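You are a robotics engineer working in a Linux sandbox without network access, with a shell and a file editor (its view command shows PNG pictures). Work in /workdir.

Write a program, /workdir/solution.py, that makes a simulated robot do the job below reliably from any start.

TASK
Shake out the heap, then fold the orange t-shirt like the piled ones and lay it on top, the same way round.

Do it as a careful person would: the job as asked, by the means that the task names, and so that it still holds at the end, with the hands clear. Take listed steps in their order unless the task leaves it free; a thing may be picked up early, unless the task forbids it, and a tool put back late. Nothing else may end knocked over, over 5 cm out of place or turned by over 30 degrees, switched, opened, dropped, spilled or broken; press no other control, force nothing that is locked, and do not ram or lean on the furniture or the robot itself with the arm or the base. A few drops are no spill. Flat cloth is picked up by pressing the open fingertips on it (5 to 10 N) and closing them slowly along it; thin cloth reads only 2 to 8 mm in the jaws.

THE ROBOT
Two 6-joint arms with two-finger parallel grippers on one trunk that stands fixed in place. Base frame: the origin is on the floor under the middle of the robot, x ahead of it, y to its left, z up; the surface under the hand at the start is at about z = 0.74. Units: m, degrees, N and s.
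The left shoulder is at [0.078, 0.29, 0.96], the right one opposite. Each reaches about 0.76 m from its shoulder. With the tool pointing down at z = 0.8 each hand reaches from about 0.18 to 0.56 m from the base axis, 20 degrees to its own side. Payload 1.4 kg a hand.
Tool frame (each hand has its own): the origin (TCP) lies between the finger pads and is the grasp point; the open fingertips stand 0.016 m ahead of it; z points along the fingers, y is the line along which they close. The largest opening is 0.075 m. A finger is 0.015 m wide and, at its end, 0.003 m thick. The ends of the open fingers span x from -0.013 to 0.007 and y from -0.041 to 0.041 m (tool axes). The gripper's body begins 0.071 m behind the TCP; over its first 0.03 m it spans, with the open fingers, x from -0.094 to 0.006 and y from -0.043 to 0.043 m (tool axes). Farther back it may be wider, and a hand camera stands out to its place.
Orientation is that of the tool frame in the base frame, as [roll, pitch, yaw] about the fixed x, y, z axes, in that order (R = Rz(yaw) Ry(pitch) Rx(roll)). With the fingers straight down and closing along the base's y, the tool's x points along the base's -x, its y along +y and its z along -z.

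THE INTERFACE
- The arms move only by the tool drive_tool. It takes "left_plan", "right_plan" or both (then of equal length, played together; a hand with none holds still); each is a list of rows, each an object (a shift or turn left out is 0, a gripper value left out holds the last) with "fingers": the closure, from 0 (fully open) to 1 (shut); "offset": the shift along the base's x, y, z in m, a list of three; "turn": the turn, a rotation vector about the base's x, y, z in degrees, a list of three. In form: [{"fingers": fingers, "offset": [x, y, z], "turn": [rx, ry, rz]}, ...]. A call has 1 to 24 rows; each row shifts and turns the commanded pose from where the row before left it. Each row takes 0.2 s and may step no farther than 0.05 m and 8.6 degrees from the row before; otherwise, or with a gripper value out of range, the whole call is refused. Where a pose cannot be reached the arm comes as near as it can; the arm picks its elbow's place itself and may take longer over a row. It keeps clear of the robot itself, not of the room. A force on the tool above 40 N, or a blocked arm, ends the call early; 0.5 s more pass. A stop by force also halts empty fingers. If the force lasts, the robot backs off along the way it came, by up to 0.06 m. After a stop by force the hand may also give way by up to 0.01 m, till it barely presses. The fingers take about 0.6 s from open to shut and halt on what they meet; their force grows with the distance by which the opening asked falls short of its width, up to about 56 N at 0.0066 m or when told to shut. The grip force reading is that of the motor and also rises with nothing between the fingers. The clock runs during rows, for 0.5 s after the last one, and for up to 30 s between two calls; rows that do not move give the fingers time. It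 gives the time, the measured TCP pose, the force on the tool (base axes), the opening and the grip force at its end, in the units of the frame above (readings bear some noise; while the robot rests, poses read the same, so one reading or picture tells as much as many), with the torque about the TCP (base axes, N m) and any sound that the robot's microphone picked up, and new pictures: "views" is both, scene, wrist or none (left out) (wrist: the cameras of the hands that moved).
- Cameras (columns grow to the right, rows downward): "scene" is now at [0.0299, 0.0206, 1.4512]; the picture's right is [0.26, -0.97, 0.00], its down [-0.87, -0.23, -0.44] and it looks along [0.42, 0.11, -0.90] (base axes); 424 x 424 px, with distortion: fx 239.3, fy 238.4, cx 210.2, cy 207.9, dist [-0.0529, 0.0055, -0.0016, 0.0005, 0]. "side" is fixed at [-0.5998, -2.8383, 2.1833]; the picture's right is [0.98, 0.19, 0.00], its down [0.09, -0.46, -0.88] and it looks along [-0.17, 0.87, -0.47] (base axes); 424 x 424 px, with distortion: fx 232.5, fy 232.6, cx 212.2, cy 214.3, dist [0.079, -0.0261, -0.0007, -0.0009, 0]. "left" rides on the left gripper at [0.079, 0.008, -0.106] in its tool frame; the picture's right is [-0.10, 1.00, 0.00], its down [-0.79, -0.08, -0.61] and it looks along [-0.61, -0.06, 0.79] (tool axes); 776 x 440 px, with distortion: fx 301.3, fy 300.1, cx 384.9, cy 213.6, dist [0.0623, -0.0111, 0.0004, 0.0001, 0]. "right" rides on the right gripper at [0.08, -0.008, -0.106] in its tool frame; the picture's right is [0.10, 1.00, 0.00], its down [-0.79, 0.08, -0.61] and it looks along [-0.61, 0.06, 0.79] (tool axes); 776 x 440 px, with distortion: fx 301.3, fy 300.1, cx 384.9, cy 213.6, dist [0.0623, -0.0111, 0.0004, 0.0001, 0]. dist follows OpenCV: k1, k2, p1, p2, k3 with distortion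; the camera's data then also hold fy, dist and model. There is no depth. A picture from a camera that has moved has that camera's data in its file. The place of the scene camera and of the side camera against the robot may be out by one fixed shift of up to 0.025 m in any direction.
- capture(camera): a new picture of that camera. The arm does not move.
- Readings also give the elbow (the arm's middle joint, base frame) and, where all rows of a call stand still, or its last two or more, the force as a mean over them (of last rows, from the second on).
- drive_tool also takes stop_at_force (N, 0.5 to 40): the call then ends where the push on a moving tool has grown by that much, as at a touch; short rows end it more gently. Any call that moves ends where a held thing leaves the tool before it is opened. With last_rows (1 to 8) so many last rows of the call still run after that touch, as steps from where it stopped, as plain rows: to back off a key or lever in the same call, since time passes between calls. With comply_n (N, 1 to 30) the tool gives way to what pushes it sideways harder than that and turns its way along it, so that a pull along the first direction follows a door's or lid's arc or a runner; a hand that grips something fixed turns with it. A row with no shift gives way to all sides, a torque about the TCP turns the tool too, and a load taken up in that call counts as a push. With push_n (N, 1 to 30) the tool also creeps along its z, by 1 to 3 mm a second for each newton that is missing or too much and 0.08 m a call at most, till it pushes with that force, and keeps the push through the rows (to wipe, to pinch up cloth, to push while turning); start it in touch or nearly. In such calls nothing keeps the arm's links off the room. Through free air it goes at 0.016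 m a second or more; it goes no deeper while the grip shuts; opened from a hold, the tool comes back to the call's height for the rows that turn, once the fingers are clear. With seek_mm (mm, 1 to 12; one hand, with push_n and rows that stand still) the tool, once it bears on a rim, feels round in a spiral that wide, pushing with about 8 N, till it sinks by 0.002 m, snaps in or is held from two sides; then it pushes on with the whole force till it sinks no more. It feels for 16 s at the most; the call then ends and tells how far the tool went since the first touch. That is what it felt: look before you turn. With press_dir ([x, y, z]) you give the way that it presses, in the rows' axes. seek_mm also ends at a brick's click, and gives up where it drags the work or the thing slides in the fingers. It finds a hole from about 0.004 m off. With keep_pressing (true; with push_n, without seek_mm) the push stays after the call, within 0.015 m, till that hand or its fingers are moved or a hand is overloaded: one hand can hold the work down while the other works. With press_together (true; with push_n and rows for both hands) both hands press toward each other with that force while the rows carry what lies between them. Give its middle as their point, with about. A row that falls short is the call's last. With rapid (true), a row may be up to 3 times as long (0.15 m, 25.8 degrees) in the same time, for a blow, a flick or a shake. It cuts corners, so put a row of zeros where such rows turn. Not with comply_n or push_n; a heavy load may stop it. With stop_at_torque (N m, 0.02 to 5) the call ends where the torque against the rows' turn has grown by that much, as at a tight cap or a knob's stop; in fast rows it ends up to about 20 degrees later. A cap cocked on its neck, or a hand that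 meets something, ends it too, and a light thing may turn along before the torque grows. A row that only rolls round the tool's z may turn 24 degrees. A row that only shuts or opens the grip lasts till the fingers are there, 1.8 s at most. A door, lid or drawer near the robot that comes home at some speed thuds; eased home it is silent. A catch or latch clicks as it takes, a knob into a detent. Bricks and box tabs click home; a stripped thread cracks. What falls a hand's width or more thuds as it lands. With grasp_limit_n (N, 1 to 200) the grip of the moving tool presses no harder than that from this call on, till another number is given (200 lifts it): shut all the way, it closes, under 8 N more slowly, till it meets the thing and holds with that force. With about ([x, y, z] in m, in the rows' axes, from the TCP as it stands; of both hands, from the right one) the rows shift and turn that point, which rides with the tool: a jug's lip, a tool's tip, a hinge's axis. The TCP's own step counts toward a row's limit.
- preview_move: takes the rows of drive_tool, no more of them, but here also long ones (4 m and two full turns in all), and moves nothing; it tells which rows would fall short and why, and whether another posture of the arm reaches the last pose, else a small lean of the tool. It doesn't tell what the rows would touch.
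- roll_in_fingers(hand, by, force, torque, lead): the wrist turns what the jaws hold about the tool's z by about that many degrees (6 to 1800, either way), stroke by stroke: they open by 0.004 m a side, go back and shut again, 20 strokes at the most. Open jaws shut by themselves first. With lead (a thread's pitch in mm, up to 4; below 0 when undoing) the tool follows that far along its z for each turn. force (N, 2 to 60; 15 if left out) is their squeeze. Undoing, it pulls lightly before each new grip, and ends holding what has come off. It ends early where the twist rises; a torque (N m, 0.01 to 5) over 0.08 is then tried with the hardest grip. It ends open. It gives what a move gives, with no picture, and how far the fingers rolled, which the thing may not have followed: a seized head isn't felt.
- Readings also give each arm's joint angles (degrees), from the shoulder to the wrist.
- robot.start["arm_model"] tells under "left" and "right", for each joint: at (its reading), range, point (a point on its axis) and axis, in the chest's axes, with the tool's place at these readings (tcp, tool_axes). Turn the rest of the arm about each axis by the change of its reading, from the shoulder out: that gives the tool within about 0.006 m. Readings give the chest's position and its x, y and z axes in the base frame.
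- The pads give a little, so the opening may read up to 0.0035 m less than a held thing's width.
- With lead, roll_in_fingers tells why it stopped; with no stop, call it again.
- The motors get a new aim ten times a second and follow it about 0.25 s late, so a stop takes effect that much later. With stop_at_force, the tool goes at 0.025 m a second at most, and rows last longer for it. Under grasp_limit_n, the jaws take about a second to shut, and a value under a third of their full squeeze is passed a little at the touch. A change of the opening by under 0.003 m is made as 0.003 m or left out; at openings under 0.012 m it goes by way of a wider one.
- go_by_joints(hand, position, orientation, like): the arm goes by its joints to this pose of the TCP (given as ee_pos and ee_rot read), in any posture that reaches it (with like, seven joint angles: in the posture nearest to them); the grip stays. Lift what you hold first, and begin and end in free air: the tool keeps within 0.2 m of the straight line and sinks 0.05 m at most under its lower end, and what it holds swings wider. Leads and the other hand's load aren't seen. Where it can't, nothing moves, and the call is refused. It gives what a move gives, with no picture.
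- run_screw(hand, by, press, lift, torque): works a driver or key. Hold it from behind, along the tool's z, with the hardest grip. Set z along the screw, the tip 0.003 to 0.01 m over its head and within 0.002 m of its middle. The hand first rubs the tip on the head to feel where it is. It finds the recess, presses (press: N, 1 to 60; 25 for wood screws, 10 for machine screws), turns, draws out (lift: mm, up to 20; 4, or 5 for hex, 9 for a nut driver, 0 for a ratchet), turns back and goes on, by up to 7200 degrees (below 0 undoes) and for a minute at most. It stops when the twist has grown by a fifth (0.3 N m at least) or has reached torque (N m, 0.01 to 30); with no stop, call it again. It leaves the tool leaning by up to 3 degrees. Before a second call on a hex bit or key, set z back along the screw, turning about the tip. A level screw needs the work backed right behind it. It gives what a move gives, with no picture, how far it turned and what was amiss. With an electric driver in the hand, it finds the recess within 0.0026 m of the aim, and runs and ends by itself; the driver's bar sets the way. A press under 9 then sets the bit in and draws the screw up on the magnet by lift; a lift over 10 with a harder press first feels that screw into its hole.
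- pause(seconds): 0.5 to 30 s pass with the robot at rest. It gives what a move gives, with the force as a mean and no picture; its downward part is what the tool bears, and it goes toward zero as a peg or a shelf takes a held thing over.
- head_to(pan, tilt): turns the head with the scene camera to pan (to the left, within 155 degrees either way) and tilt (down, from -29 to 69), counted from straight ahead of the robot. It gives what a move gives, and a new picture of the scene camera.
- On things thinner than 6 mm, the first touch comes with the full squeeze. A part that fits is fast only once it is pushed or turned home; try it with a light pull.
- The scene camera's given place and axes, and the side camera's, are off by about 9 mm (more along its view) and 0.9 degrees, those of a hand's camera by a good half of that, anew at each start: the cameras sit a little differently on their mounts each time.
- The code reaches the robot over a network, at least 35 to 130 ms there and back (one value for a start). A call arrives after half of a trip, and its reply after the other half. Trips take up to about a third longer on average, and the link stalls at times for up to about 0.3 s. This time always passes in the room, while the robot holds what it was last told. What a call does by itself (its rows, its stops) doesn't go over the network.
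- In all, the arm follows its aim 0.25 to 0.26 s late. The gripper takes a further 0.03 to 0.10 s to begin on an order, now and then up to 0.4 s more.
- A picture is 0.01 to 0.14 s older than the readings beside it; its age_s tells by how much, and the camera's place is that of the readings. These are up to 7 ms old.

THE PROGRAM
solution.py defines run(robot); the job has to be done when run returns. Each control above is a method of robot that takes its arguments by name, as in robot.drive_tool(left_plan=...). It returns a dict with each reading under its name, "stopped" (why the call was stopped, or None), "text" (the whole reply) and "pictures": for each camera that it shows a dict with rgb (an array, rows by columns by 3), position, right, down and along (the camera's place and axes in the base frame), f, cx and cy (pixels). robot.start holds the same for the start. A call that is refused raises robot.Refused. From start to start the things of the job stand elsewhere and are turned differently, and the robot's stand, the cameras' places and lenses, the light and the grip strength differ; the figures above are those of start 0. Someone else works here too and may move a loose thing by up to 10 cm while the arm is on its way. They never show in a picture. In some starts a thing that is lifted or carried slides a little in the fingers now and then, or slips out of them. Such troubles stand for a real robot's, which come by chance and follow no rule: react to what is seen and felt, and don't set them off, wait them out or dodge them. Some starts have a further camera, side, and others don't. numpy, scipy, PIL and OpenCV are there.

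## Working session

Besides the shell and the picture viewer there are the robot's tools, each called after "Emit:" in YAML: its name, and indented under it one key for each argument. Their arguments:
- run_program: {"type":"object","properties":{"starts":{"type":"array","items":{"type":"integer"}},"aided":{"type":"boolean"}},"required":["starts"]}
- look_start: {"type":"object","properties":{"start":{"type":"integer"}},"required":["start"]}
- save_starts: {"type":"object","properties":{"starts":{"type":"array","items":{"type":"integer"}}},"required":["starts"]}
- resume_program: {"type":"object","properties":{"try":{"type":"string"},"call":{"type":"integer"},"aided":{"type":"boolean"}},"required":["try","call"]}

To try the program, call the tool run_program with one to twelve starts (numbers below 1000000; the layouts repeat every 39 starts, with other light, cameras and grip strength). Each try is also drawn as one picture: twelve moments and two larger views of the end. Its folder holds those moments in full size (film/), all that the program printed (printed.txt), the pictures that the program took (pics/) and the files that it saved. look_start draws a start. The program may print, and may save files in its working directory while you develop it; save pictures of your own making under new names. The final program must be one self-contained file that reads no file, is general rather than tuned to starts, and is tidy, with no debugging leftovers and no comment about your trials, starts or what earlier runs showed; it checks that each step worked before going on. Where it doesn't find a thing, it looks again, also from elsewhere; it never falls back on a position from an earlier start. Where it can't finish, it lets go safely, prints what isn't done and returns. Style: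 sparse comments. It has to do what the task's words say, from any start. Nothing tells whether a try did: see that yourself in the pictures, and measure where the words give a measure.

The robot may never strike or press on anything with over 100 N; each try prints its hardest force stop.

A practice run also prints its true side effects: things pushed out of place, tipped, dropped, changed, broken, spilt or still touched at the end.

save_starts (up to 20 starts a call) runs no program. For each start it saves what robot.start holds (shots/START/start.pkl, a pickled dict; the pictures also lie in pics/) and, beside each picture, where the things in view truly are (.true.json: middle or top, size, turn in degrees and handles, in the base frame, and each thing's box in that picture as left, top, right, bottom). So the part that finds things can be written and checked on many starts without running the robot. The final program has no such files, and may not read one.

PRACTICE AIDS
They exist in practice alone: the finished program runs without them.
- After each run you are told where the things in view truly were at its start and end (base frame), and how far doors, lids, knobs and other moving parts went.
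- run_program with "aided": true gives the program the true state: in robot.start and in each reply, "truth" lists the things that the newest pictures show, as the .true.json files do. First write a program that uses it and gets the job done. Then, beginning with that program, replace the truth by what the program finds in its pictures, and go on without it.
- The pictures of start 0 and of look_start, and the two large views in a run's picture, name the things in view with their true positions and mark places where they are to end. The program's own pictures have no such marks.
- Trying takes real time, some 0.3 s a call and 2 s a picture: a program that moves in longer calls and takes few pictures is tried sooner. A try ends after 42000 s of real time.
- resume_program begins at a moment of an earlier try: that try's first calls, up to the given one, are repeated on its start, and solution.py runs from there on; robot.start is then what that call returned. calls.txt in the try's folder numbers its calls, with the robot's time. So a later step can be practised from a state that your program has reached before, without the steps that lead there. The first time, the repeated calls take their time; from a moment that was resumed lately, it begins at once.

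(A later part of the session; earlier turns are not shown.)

View /workdir/m.png

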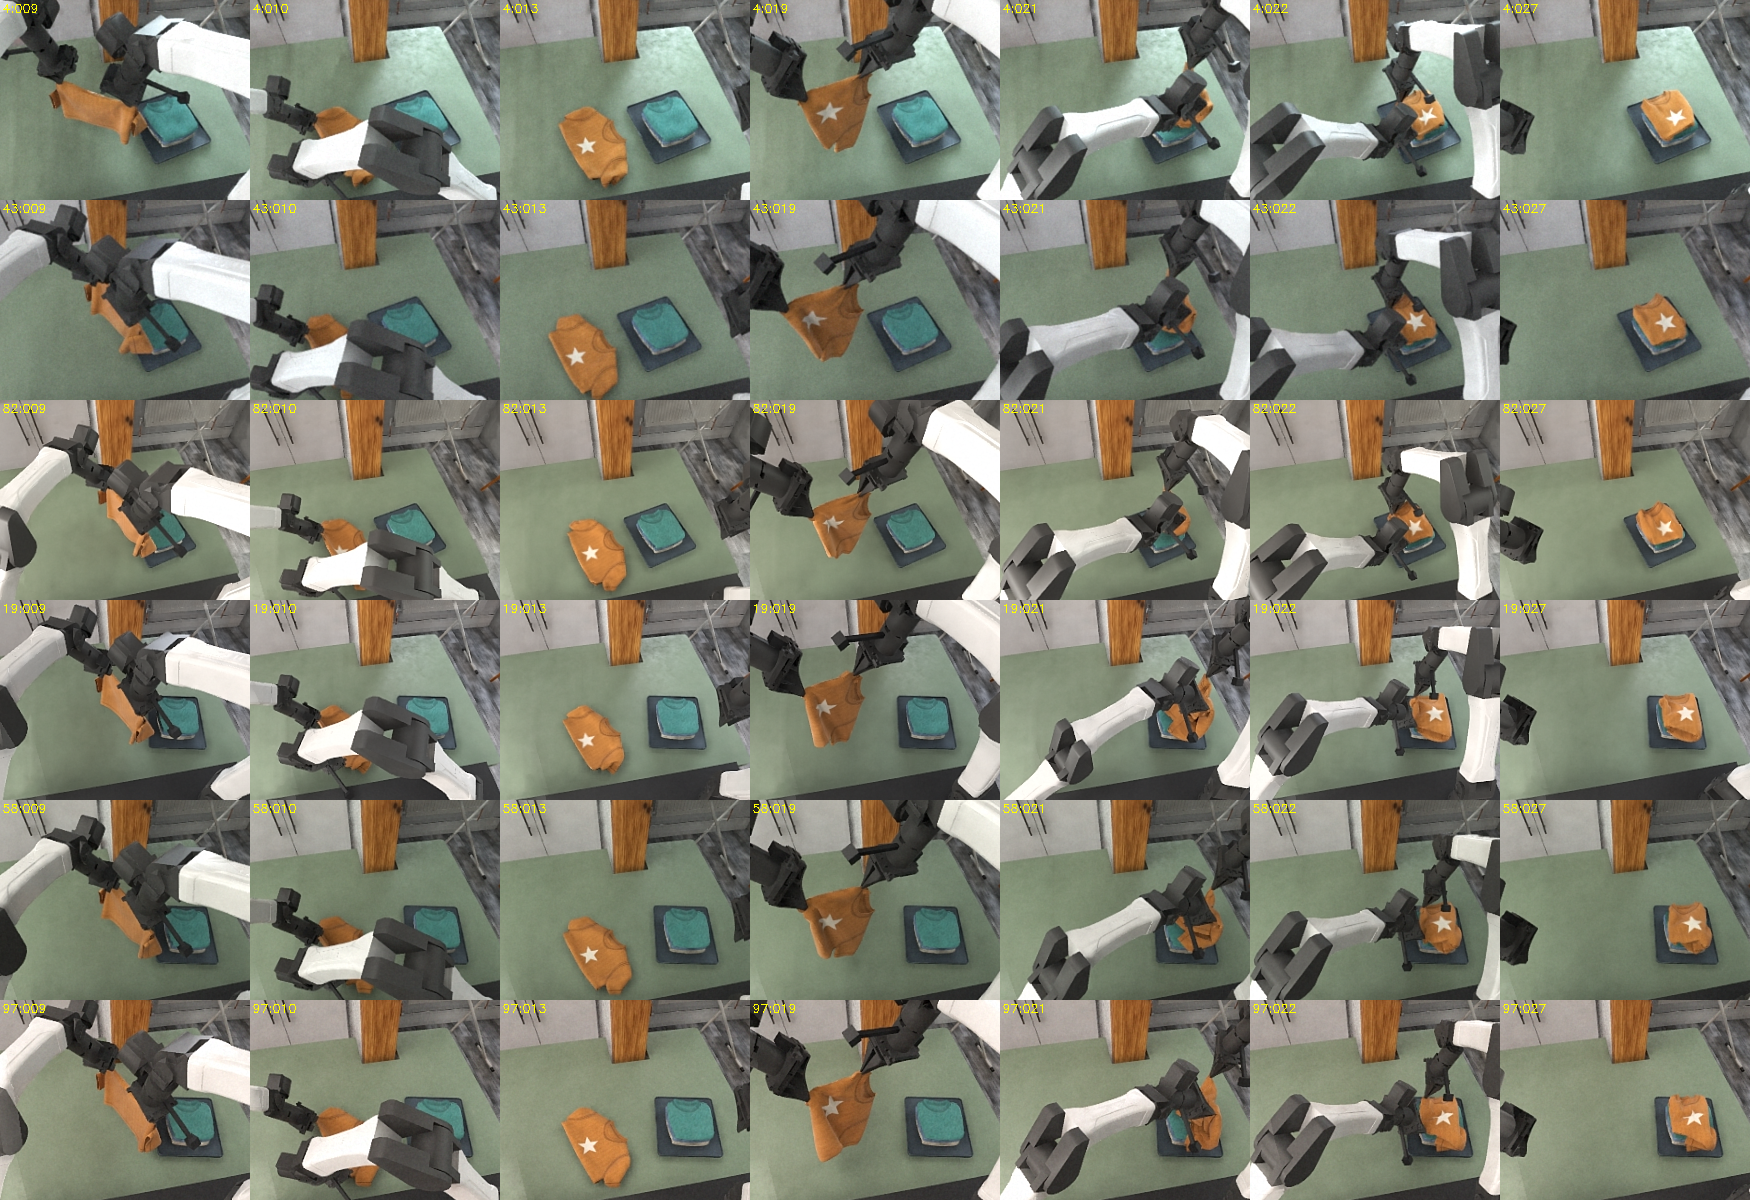

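View /workdir/m1.png

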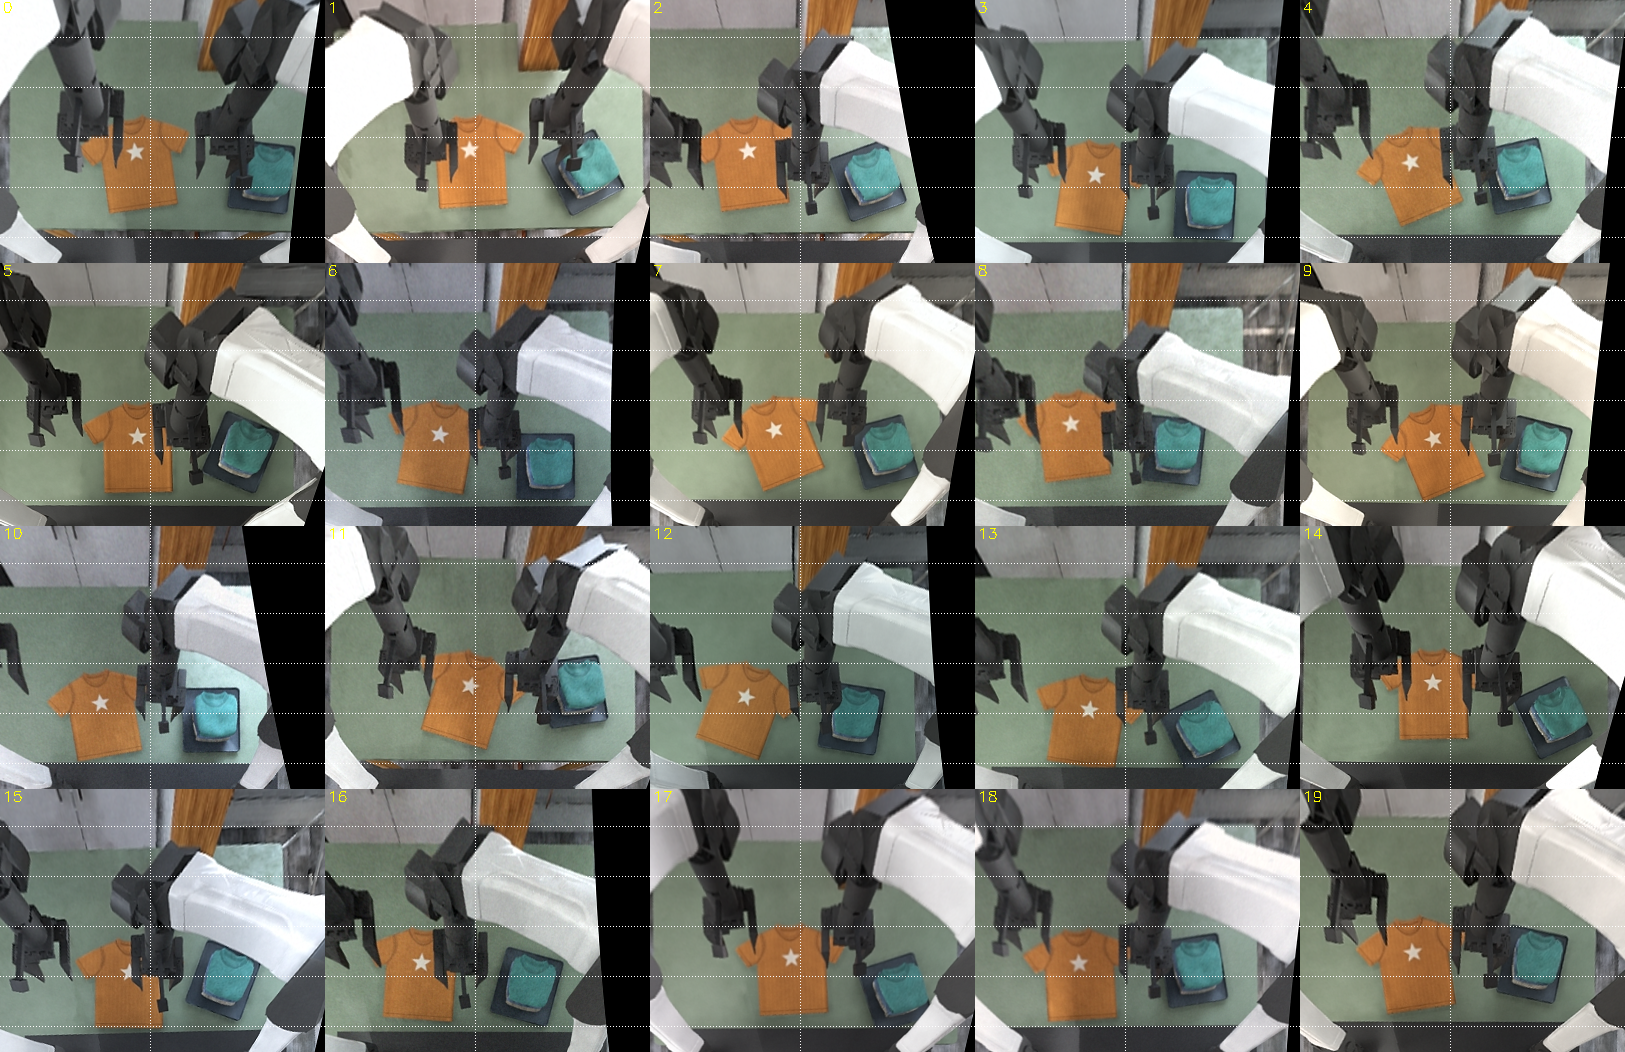

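```bash
cd /workdir; ls; ls dev runs; cat dev/lib2.py
```

```text
dev
m.png
m1.png
pics
runs
shots
solution.py
start0
top.png
dev:
dry.py
e1.py
e10.py
e2.py
e3.py
e4.py
e5.py
e6.py
e7.py
e8.py
e9.py
fitc.py
fitc2.py
fitk.py
kin.py
lib0.py
lib1.py
lib2.py
mont.py
seq.py
sm.py
tops.py
vis.py

runs:
002_start1
003_start0
004_start0
005_start0
006_start0
006_start1
006_start17
006_start5
007_start0
008_start0
008_start39
008_start78
009_start0
009_start39
009_start78
010_start0
010_start1
011_start0
011_start117
011_start39
011_start78
012_start0
012_start117
012_start39
012_start78
013_start0
013_start39
013_start4
013_start43
013_start78
013_start82
014_start19
014_start4
014_start43
014_start58
014_start82
014_start97
import os, time, pickle
import numpy as np, cv2
from scipy.spatial.transform import Rotation as Rot
HANDS=('left','right'); SIDE={'left':1,'right':-1}
DOWN=np.diag([-1.,1,-1]); UP=np.array([0,0,1.]); TABLE=.74; TIP=.016
STIFF=np.array([80,78,80,15,12,12.])
LOG=open('log.txt','w')
def log(*a): print(*a,file=LOG,flush=True)
def V(*a): return np.array(a,float)
def rv(v): return cv2.Rodrigues(np.radians(np.asarray(v,float)))[0]
def rvec(R): return np.degrees(cv2.Rodrigues(R)[0].ravel())
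def unit(deg): return np.array([np.cos(np.radians(deg)),np.sin(np.radians(deg)),0])
def bearing(v): return np.degrees(np.arctan2(v[1],v[0]))
def facing(head,lean=0,tilt=0):
    return rv([0,0,head])@rv([tilt,0,0])@rv([0,-lean,0])@DOWN
def at(p,z): return np.array([p[0],p[1],z])
def blend(a,b,s): return a[0]+(b[0]-a[0])*s, rv(rvec(b[1]@a[1].T)*s)@a[1]
LINKS=(.264,.2522,.0739,.1825); KINK=13.75
LOW=V(-84,30,-83,-70,-112); HIGH=V(114,165,83,70,112)
BALLS=V(.05,.04,.04,.04,.045,.035,.04,.035,.04,.05,.03,.025)
def dot(a,b): return (a*b).sum(-1,keepdims=True)
def posture(h,tip,R):
    x,z=R[...,0],R[...,2]; base=V(.06,.3*SIDE[h],.96)
    W=tip-LINKS[3]*z-.044*x
    out=(W-base)*V(1,1,0); out/=np.sqrt(dot(out,out)); across=np.cross(UP,out)
    d=z-across*dot(z,across); d/=np.sqrt(dot(d,d)); n=np.cross(d,across)
    S=base+.02*out; J=W-LINKS[2]*d; D=np.sqrt(dot(J-S,J-S))
    pitch=lambda v: np.arctan2(dot(v,out),v[...,2:])
    a=pitch(J-S)-np.arccos(np.clip((LINKS[0]**2+D*D-LINKS[1]**2)/(2*LINKS[0]*D),-1,1))
    E=S+LINKS[0]*(out*np.sin(a)+UP*np.cos(a)); f=pitch(J-E)%(2*np.pi)
    q=np.degrees(np.concatenate([a,f-a,pitch(d)%(2*np.pi)-f,np.arcsin(dot(z,across)),np.arctan2(dot(np.cross(-n,x),z),dot(-n,x))],-1))+V(0,KINK,-KINK,0,0)
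    slack=np.minimum(q-LOW,HIGH-q).min(-1)-1e3*np.maximum(D[...,0]-LINKS[0]-LINKS[1],0)
    balls=np.stack([E+(J-E)*t for t in (0,.25,.5,.75,1)]+[W+.04*n,W+.07*n,W+.035*z,tip-.13*z-.044*x,tip-.11*z-.05*x,tip-.05*z,tip-.122*z+.08*x],-2)
    return slack,balls,([base,S,E,J,W,W],[UP,across,across,across,n,z]),q
def pressing(h,pose,n):
    P,A=map(np.array,posture(h,*pose)[2]); Jv=np.cross(A,pose[0]-P)
    dq=Jv@(-n*UP)/STIFF
    return pose[0]+dq@Jv,rv(np.degrees(dq@A))@pose[1]
def gaps(a,b):
    return (np.linalg.norm(a[:,None,:,None]-b[None,:,None],axis=-1)-BALLS[:,None]-BALLS).min((2,3))
def clearance(st): return gaps(*[posture(h,*st[h][:2])[1][None] for h in HANDS])[0,0]
def turns(axis,degs): return Rot.from_rotvec(np.outer(degs,axis),degrees=True).as_matrix()
GRID=np.array([(a,b,c) for a in range(-40,41,5) for b in range(-45,46,9) for c in range(-30,31,10)],float)
def options(h,p,R,level,pile=None):
    g=GRID[GRID[:,1]==0] if level else GRID
    Rs=turns(UP,g[:,2])@R@turns([0,-1,0],g[:,0])@turns([1,0,0],g[:,1])
    slack,balls=posture(h,p,Rs)[:2]
    parts=balls[:,[-4,-3,-1]]
    ground=TABLE+.005 if pile is None else np.where(np.linalg.norm(parts[...,:2]-pile[:2],axis=-1)<.14,.81,TABLE+.015)
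    low=(parts[...,2]-BALLS[[-4,-3,-1]]-ground).min(1)
    cost=g**2@V(1,1,4 if level else 2)+1e3*np.maximum(-slack,0)+1e6*np.maximum(-low,0)
    keep=np.argsort(cost)[:150]
    return cost[keep],Rs[keep],balls[keep]
def arrange(way,level=False,room=.04,pile=None):
    opts={h:options(h,*w,level,pile) for h,w in way.items()}
    if len(way)==1: return {h:(way[h][0],o[1][0]) for h,o in opts.items()}
    l,r=opts['left'],opts['right']
    total=l[0][:,None]+r[0]+2e5*np.maximum(room-gaps(l[2],r[2]),0)
    i,j=np.unravel_index(total.argmin(),total.shape)
    return {'left':(way['left'][0],l[1][i]),'right':(way['right'][0],r[1][j])}
class Bot:
    def __init__(s,robot):
        s.robot=robot; s.r=robot.start; s.t0=time.time()
        s.cmd={h:s.pose(h) for h in HANDS}
        s.floor={h:TABLE+.002 for h in HANDS}
    def pose(s,h):
        R=Rot.from_euler('xyz',s.r[h+'_ee_rot'],degrees=True).as_matrix()
        return np.array(s.r[h+'_ee_pos'])+TIP*R[:,2],R
    def log(s,tag='',hands=HANDS,x=''):
        r=s.r
        log('%-8s t=%.1f real=%.0f'%(tag,r['time'],time.time()-s.t0),x,r['stopped'] or '')
        for h in hands:
            p,R=s.pose(h); cp,cR=s.cmd[h]
            log('    ',h[0],p.round(3),'z',R[:,2].round(2),'err',((p-cp)*1000).round(0),rvec(R@cR.T).round(0),'F',r.get(h+'_mean force',r[h+'_force']),'gap',r[h+'_finger_gap'],r[h+'_grip_force'])
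        if r['stopped']: print(tag,r['stopped'][:150])
    def play(s,steps,views=None,tag='',**k):
        cl=min(clearance({**s.cmd,**st}) for st in steps[::2]+steps[-1:])
        for i in range(0,len(steps),24):
            plans={}
            for st in steps[i:i+24]:
                for h,w in st.items():
                    p0,R0=s.cmd[h]; p,R=w[:2]
                    row={'offset':(p-TIP*R[:,2]-p0+TIP*R0[:,2]).tolist(),'turn':rvec(R@R0.T).tolist()}
                    if len(w)>2 and w[2] is not None: row['fingers']=float(w[2])
                    plans.setdefault(h+'_plan',[]).append(row); s.cmd[h]=(p,R)
            if views and i+24>=len(steps): k['views']=views
            s.r=s.robot.drive_tool(**plans,**k)
            bad=s.r['stopped'] or 'short' in s.r['text']
            if bad: t=[l for l in s.r['text'].split('\n') if 'short' in l or 'stop' in l]; log(t); print(tag,str(t)[:300]); break
        for h in steps[0]:
            e=min(posture(h,*st[h][:2])[0] for st in steps)
            if e<-3: log('  !! unreachable',h,round(e,3)); print(tag,'unreachable',h,round(e,3))
        s.log(tag,list(steps[0]),'clear %.3f'%cl)
        if bad:
            for h in steps[0]: s.cmd[h]=s.pose(h)
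        return not bad
    def route(s,*ways,speed=.2,rate=40,fingers=None,start=None):
        keys=[dict(start or {h:s.cmd[h] for h in ways[0]})]+list(ways)
        cost=[max(max(np.linalg.norm(b[h][0]-a[h][0])/speed,np.linalg.norm(rvec(b[h][1]@a[h][1].T))/rate,1e-6) for h in b) for a,b in zip(keys,keys[1:])]
        T=np.r_[0,np.cumsum(cost)]; n=max(1,int(np.ceil(T[-1]/.2))); out=[]
        for t in np.linspace(0,T[-1],n+1)[1:]:
            i=min(np.searchsorted(T,t)-1,len(cost)-1)
            out.append({h:(*blend(keys[i][h],keys[i+1][h],(t-T[i])/cost[i]),fingers) for h in keys[i+1]})
        return out
    def go(s,*ways,views=None,tag="go",hold=0,fit=True,pile=None,**k):
        st=s.route(*[arrange(w,pile=pile) if fit else w for w in ways],**k); return s.play(st+st[-1:]*hold,views,tag)
    def pinch(s,tg,opening=.045,force=6,views=None,rows=6):
        f0=1-opening/.075
        s.go({h:(at(p,s.floor[h]+.035),R) for h,(p,R) in tg.items()},fingers=f0,tag='over',fit=False)
        z={h:s.floor[h] for h in tg}
        for k in range(4):
            aim={h:pressing(h,(at(p,z[h]),R),force) for h,(p,R) in tg.items()}
            s.go(aim,speed=.07,hold=2,tag='press',fit=False)
            F={h:s.r.get(h+'_mean force',s.r[h+'_force'])[2] for h in tg}
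            if all(force-1.5<f<force+8 for f in F.values()): break
            for h in tg:
                if not force-1.5<F[h]<force+8: z[h]=s.pose(h)[0][2]-(.002 if F[h]<force else 0)
        fs=list(np.linspace(f0,.8,rows)[1:])+[1,None]
        s.play([{h:(aim[h][0]+UP*15e-4*(i%2),aim[h][1],f) for h in tg} for i,f in enumerate(fs)],views,'close')
        return {h:(at(p,s.pose(h)[0][2]),R) for h,(p,R) in tg.items()}
    def truth(s):
        for t in s.r.get('truth',[]):
            if 'orange' in t['name']:
                log('   truth',{k:v for k,v in t.items() if k not in('name','corners')}); return t
    def park(s,views='scene',hands=HANDS):
        s.go({h:(np.array([.27,.40*SIDE[h],.93]),facing(0,10)) for h in hands},speed=.24,views=views,tag='park')
START=int(os.getcwd().split('start')[-1].split('_')[0]) if 'start' in os.getcwd() else 0
def frame(T):
    c=np.array(T['own_corners']); n=np.array(T['neck'])
    i=np.argsort(c[:,0])[:2]; hem=c[i].mean(0); ang=bearing(n-hem); ax=unit(ang); lf=unit(ang+90)
    return ang,(lambda u,v: hem+lf*u+ax*v)
def pile(b):
    t=[t for t in b.r['truth'] if 'teal' in t['name']][0]
    return V(*t['centre']),t['yaw']+90
```

```bash
cd /workdir; cat dev/e10.py; cat dev/vis.py; cat dev/tops.py; cat dev/seq.py; cat dev/dry.py
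```

```text
def mid(c,A,half,beta=0,tw=0):
    Q=rv([0,0,A])@rv([0,-beta,0])
    return {'left':(c+unit(A+90)*half,Q@facing(-90+tw,15)),'right':(c-unit(A+90)*half,Q@facing(90,20))}
def J1(b,ang,P,m,A,half,v):
    tg=arrange(mid(at(P(0,v),.745),ang,half),True)
    b.go({h:(at(q,.85)+unit(ang+90)*SIDE[h]*.03,R) for h,(q,R) in tg.items()},speed=.24)
    g=b.pinch(tg); half+=.006; c=P(0,v); ax=unit(A)
    b.go({h:(q+UP*.08,R) for h,(q,R) in g.items()},mid(at(c,.96),ang,half),speed=.18,tag='lift'); b.truth()
    hi=arrange(mid(at(c,1.0),ang,half)); lo={h:(p-UP*.045,R) for h,(p,R) in hi.items()}
    b.play([hi,lo]*3+[lo]*2,views='scene',tag='shake',rapid=True); b.truth()
    e=m+ax*.14
    b.go(*[mid(at(c+(e-c)*t,.955),ang+(A-ang)*t,half,10*t,25*t) for t in (.25,.5,.75,1)],speed=.2,rate=40,hold=1,views='scene',tag='turn'); b.truth()
    b.go(*[mid(at(m+ax*d,z),A,half,be,25) for d,z,be in ((.09,.90,10),(.02,.85,15),(-.04,.79,25),(-.075,.757,30))],speed=.13,views='scene',tag='lay'); b.truth()
    b.play([{h:(*b.cmd[h],.65) for h in HANDS}],tag='open')
    b.go({h:(p-R[:,2]*.03,R) for h,(p,R) in b.cmd.items()},{h:(p-R[:,2]*.03+UP*.07,R) for h,(p,R) in b.cmd.items()},speed=.12,tag='up')
    b.park(); T=b.truth()
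    return m+ax*.085 if 'DRY' in globals() else V(*T['neck'])
def line(c,A,tl,tr,ll,lr,d=.066):
    return {'left':(c-unit(A)*d,facing(A,ll,-tl)),'right':(c+unit(A)*d,facing(A,lr,tr))}
def J2(b,neck,A,pc,pa,turn,end):
    c=neck-unit(A)*.088+unit(A+90)*.077
    tg=arrange(line(at(c,.745),A,0,0,35,-25,.062),True)
    b.go({h:(at(q,.85)-unit(A)*SIDE[h]*.03,R) for h,(q,R) in tg.items()},speed=.24)
    g=b.pinch(tg,views='both')
    top=.806; lf=unit(pa+90); pc=pc-unit(pa)*.002
    b.go({h:(q+UP*.08-unit(A+90)*.01,R) for h,(q,R) in g.items()},line(at(c-unit(A+90)*.06,.95),A,0,0,35,-20),line(at(c-unit(A+90)*.1,1.07),A,10,10,40,-15),speed=.18,views='both',tag='lift'); b.truth()
    c=c-unit(A+90)*.1; e=pc+lf*.13
    b.go(*[line(at(c+(e-c)*t,1.09),A+(pa-A)*t,10+50*t,10,40-15*t,-15+35*t) for t in (.2,.4,.6,.8,1)],speed=.18,hold=1,views='both',tag='turn'); b.truth()
    def w(u,z,tl,lr): return line(at(pc+lf*u,top+z),pa,tl,10,25,lr)
    b.go(w(.03,.26,60,20),w(max(-.03,turn),.19,60,20),w(turn,.13,60,15),speed=.13,views='both',tag='lay1',pile=pc); b.truth()
    k=end-turn
    b.go(w(turn+k*.4,.115,55,10),w(turn+k*.75,.07,50,5),w(end,.015,45,5),speed=.11,views='both',tag='lay2',pile=pc); b.truth()
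    b.play([{h:(*b.cmd[h],.65) for h in HANDS}],tag='open')
    out={h:(p-R[:,2]*.04,R) for h,(p,R) in b.cmd.items()}
    b.go(out,{h:(p+UP*.07-R[:,2]*.02,R) for h,(p,R) in out.items()},speed=.1,tag='out')
    b.go({'left':(V(.3,.2,.95),facing(-40,20)),'right':(at(pc,.97),facing(pa,15))},views='wrist')
    b.go({'right':(V(.2,-.58,.98),facing(-40,0))},views='scene'); b.truth()
def run(robot):
    b=Bot(robot); ang,P=frame(b.truth()); pc,pa=pile(b)
    b.r=robot.head_to(pan=-10,tilt=62)
    k=START//39; A=-70
    x0=min(P(.134,0)[0],P(-.134,0)[0])
    m=V(max(.39,x0+.15),max(.02,pc[1]+.28),0)
    neck=J1(b,ang,P,m,A,*[(.11,.172),(.10,.172),(.118,.172)][k])
    J2(b,neck,A,pc,pa,*[(-.07,.058),(-.05,.058),(-.035,.058)][k])
import numpy as np, cv2, json
def load(p):
    c=json.load(open(p[:-4]+'.json')); c={k:(np.array(v) if isinstance(v,list) else v) for k,v in c.items()}
    c['rgb']=cv2.imread(p)[:,:,::-1].copy(); return c
def project(c,P):
    d=np.asarray(P,float)-c['position']; z=d@c['along']; x=d@c['right']/z; y=d@c['down']/z
    k1,k2,p1,p2,k3=c['dist']; r=x*x+y*y; g=1+k1*r+k2*r*r
    u=c['f']*(x*g+2*p1*x*y+p2*(r+2*x*x))+c['cx']; v=c['fy']*(y*g+p1*(r+2*y*y)+2*p2*x*y)+c['cy']
    bad=(z<=0)|(r>3.2)
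    return np.stack([np.where(bad,-9,u),np.where(bad,-9,v)],-1)
def top(c,z=.743,x=(.12,.75),y=(-.6,.45),s=.001):
    X,Y=np.meshgrid(np.arange(x[1],x[0],-s),np.arange(y[1],y[0],-s),indexing='ij')
    uv=project(c,np.stack([X,Y,np.full_like(X,z)],-1)).astype(np.float32)
    return cv2.remap(c['rgb'],uv[...,0],uv[...,1],cv2.INTER_CUBIC)
def grid(im,x,y,s):
    im=im.copy()
    for v in np.arange(np.ceil(x[0]*20)/20,x[1],.05):
        r=int(round((x[1]-v)/s)); im[r:r+1,::4]=255; cv2.putText(im,'%.2f'%v,(2,r-2),0,.35,(255,255,0),1)
    for v in np.arange(np.ceil(y[0]*20)/20,y[1],.05):
        r=int(round((y[1]-v)/s)); im[::4,r:r+1]=255; cv2.putText(im,'%.2f'%v,(r+2,10),0,.35,(255,255,0),1)
    return im
if __name__=='__main__':
    import sys
    x=(.12,.72);y=(-.55,.4);s=.001
    ims=[grid(top(load(f),.745,x,y,s),x,y,s) for f in sys.argv[1:]]
    if len(ims)%2 and len(ims)>1: ims.append(ims[0]*0)
    out=ims[0] if len(ims)==1 else np.vstack([np.hstack(ims[i:i+2]) for i in range(0,len(ims),2)])
    cv2.imwrite('/workdir/m.png',out[:,:,::-1])
import sys,glob,cv2,numpy as np
sys.path.insert(0,'/workdir/dev'); from vis import *
# tops.py x0 x1 y0 y1 z cols files
x=tuple(map(float,sys.argv[1:3]));y=tuple(map(float,sys.argv[3:5]));z=float(sys.argv[5]);cols=int(sys.argv[6]);s=.001
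ims=[]
for f in sys.argv[7:]:
    i=grid(top(load(f),z,x,y,s),x,y,s); cv2.putText(i,f.split('/')[-3][4:]+' '+f.split('/')[-1][:3],(40,i.shape[0]-5),0,.45,(0,255,255),1); ims.append(i)
while len(ims)%cols: ims.append(ims[0]*0)
cv2.imwrite('/workdir/m.png',np.vstack([np.hstack(ims[i:i+cols]) for i in range(0,len(ims),cols)])[:,:,::-1])
import sys,glob,cv2,numpy as np
# seq.py cam idx,idx,.. x0,y0,x1,y1 scale dirs
cam=sys.argv[1]; idx=eval(sys.argv[2]+','); x0,y0,x1,y1=eval(sys.argv[3]); sc=float(sys.argv[4]); rows=[]
for d in sys.argv[5:]:
    fs=sorted(glob.glob(d+f'/pics/*_{cam}.png')); r=[]
    for i in idx:
        f=fs[max(min(i,len(fs)-1),-len(fs))]; im=cv2.resize(cv2.imread(f)[y0:y1,x0:x1],None,fx=sc,fy=sc,interpolation=cv2.INTER_CUBIC if sc>1 else cv2.INTER_AREA)
        cv2.putText(im,d.split('start')[-1]+':'+f.split('/')[-1][:3],(2,12),0,.4,(0,255,255),1); r.append(im)
    rows.append(np.hstack(r))
cv2.imwrite('/workdir/m.png',np.vstack(rows))
import sys,os,pickle,json,numpy as np
from scipy.spatial.transform import Rotation as Rot
class Fake:
    class Refused(Exception): pass
    def __init__(s,n):
        s.start=pickle.load(open(f'/workdir/shots/{n%39}/start.pkl','rb'))
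        s.start['truth']=json.load(open(f'/workdir/shots/{n%39}/pics/000_scene.true.json'))['things']
        s.r=dict(s.start,stopped=None,text='')
        s.p={h:np.array(s.r[h+'_ee_pos']) for h in('left','right')}
        s.R={h:Rot.from_euler('xyz',s.r[h+'_ee_rot'],degrees=True) for h in s.p}
    def drive_tool(s,left_plan=None,right_plan=None,rapid=False,**k):
        s.r=dict(s.r)
        for h,pl in(('left',left_plan),('right',right_plan)):
            for row in pl or []:
                m=3 if rapid else 1
                if np.linalg.norm(row['offset'])>.05*m or np.linalg.norm(row['turn'])>8.6*m: print('REFUSED',row)
                s.p[h]=s.p[h]+row['offset']; s.R[h]=Rot.from_rotvec(row['turn'],degrees=True)*s.R[h]
                if 'fingers' in row: s.r[h+'_finger_gap']=round(max(.004,.075*(1-row['fingers'])),4)
            p=s.p[h].copy(); p[2]=max(p[2],.743-.016*s.R[h].as_matrix()[2,2])
            s.r[h+'_ee_pos']=p.tolist(); s.r[h+'_ee_rot']=s.R[h].as_euler('xyz',degrees=True).tolist(); s.r[h+'_force']=[0,0,7]
        s.r['time']+=.5+.2*len(left_plan or right_plan)
        return s.r
    def head_to(s,**k): return s.r
    def capture(s,**k): return s.r
    def pause(s,**k): return s.r
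    def preview_move(s,**k): return {'text':'every row is in reach'}
for n in map(int,sys.argv[1:]):
    d=f'/tmp/dry_start{n}'; os.makedirs(d,exist_ok=True); os.chdir(d)
    g={'DRY':True}; exec(open('/workdir/solution.py').read(),g); print('--',n); g['run'](Fake(n))
    L=[l.split() for l in open('log.txt') if 'clear' in l]
    print('   min clear',min((float(l[l.index('clear')+1]),l[0]) for l in L),'t',L[-1][1])
```

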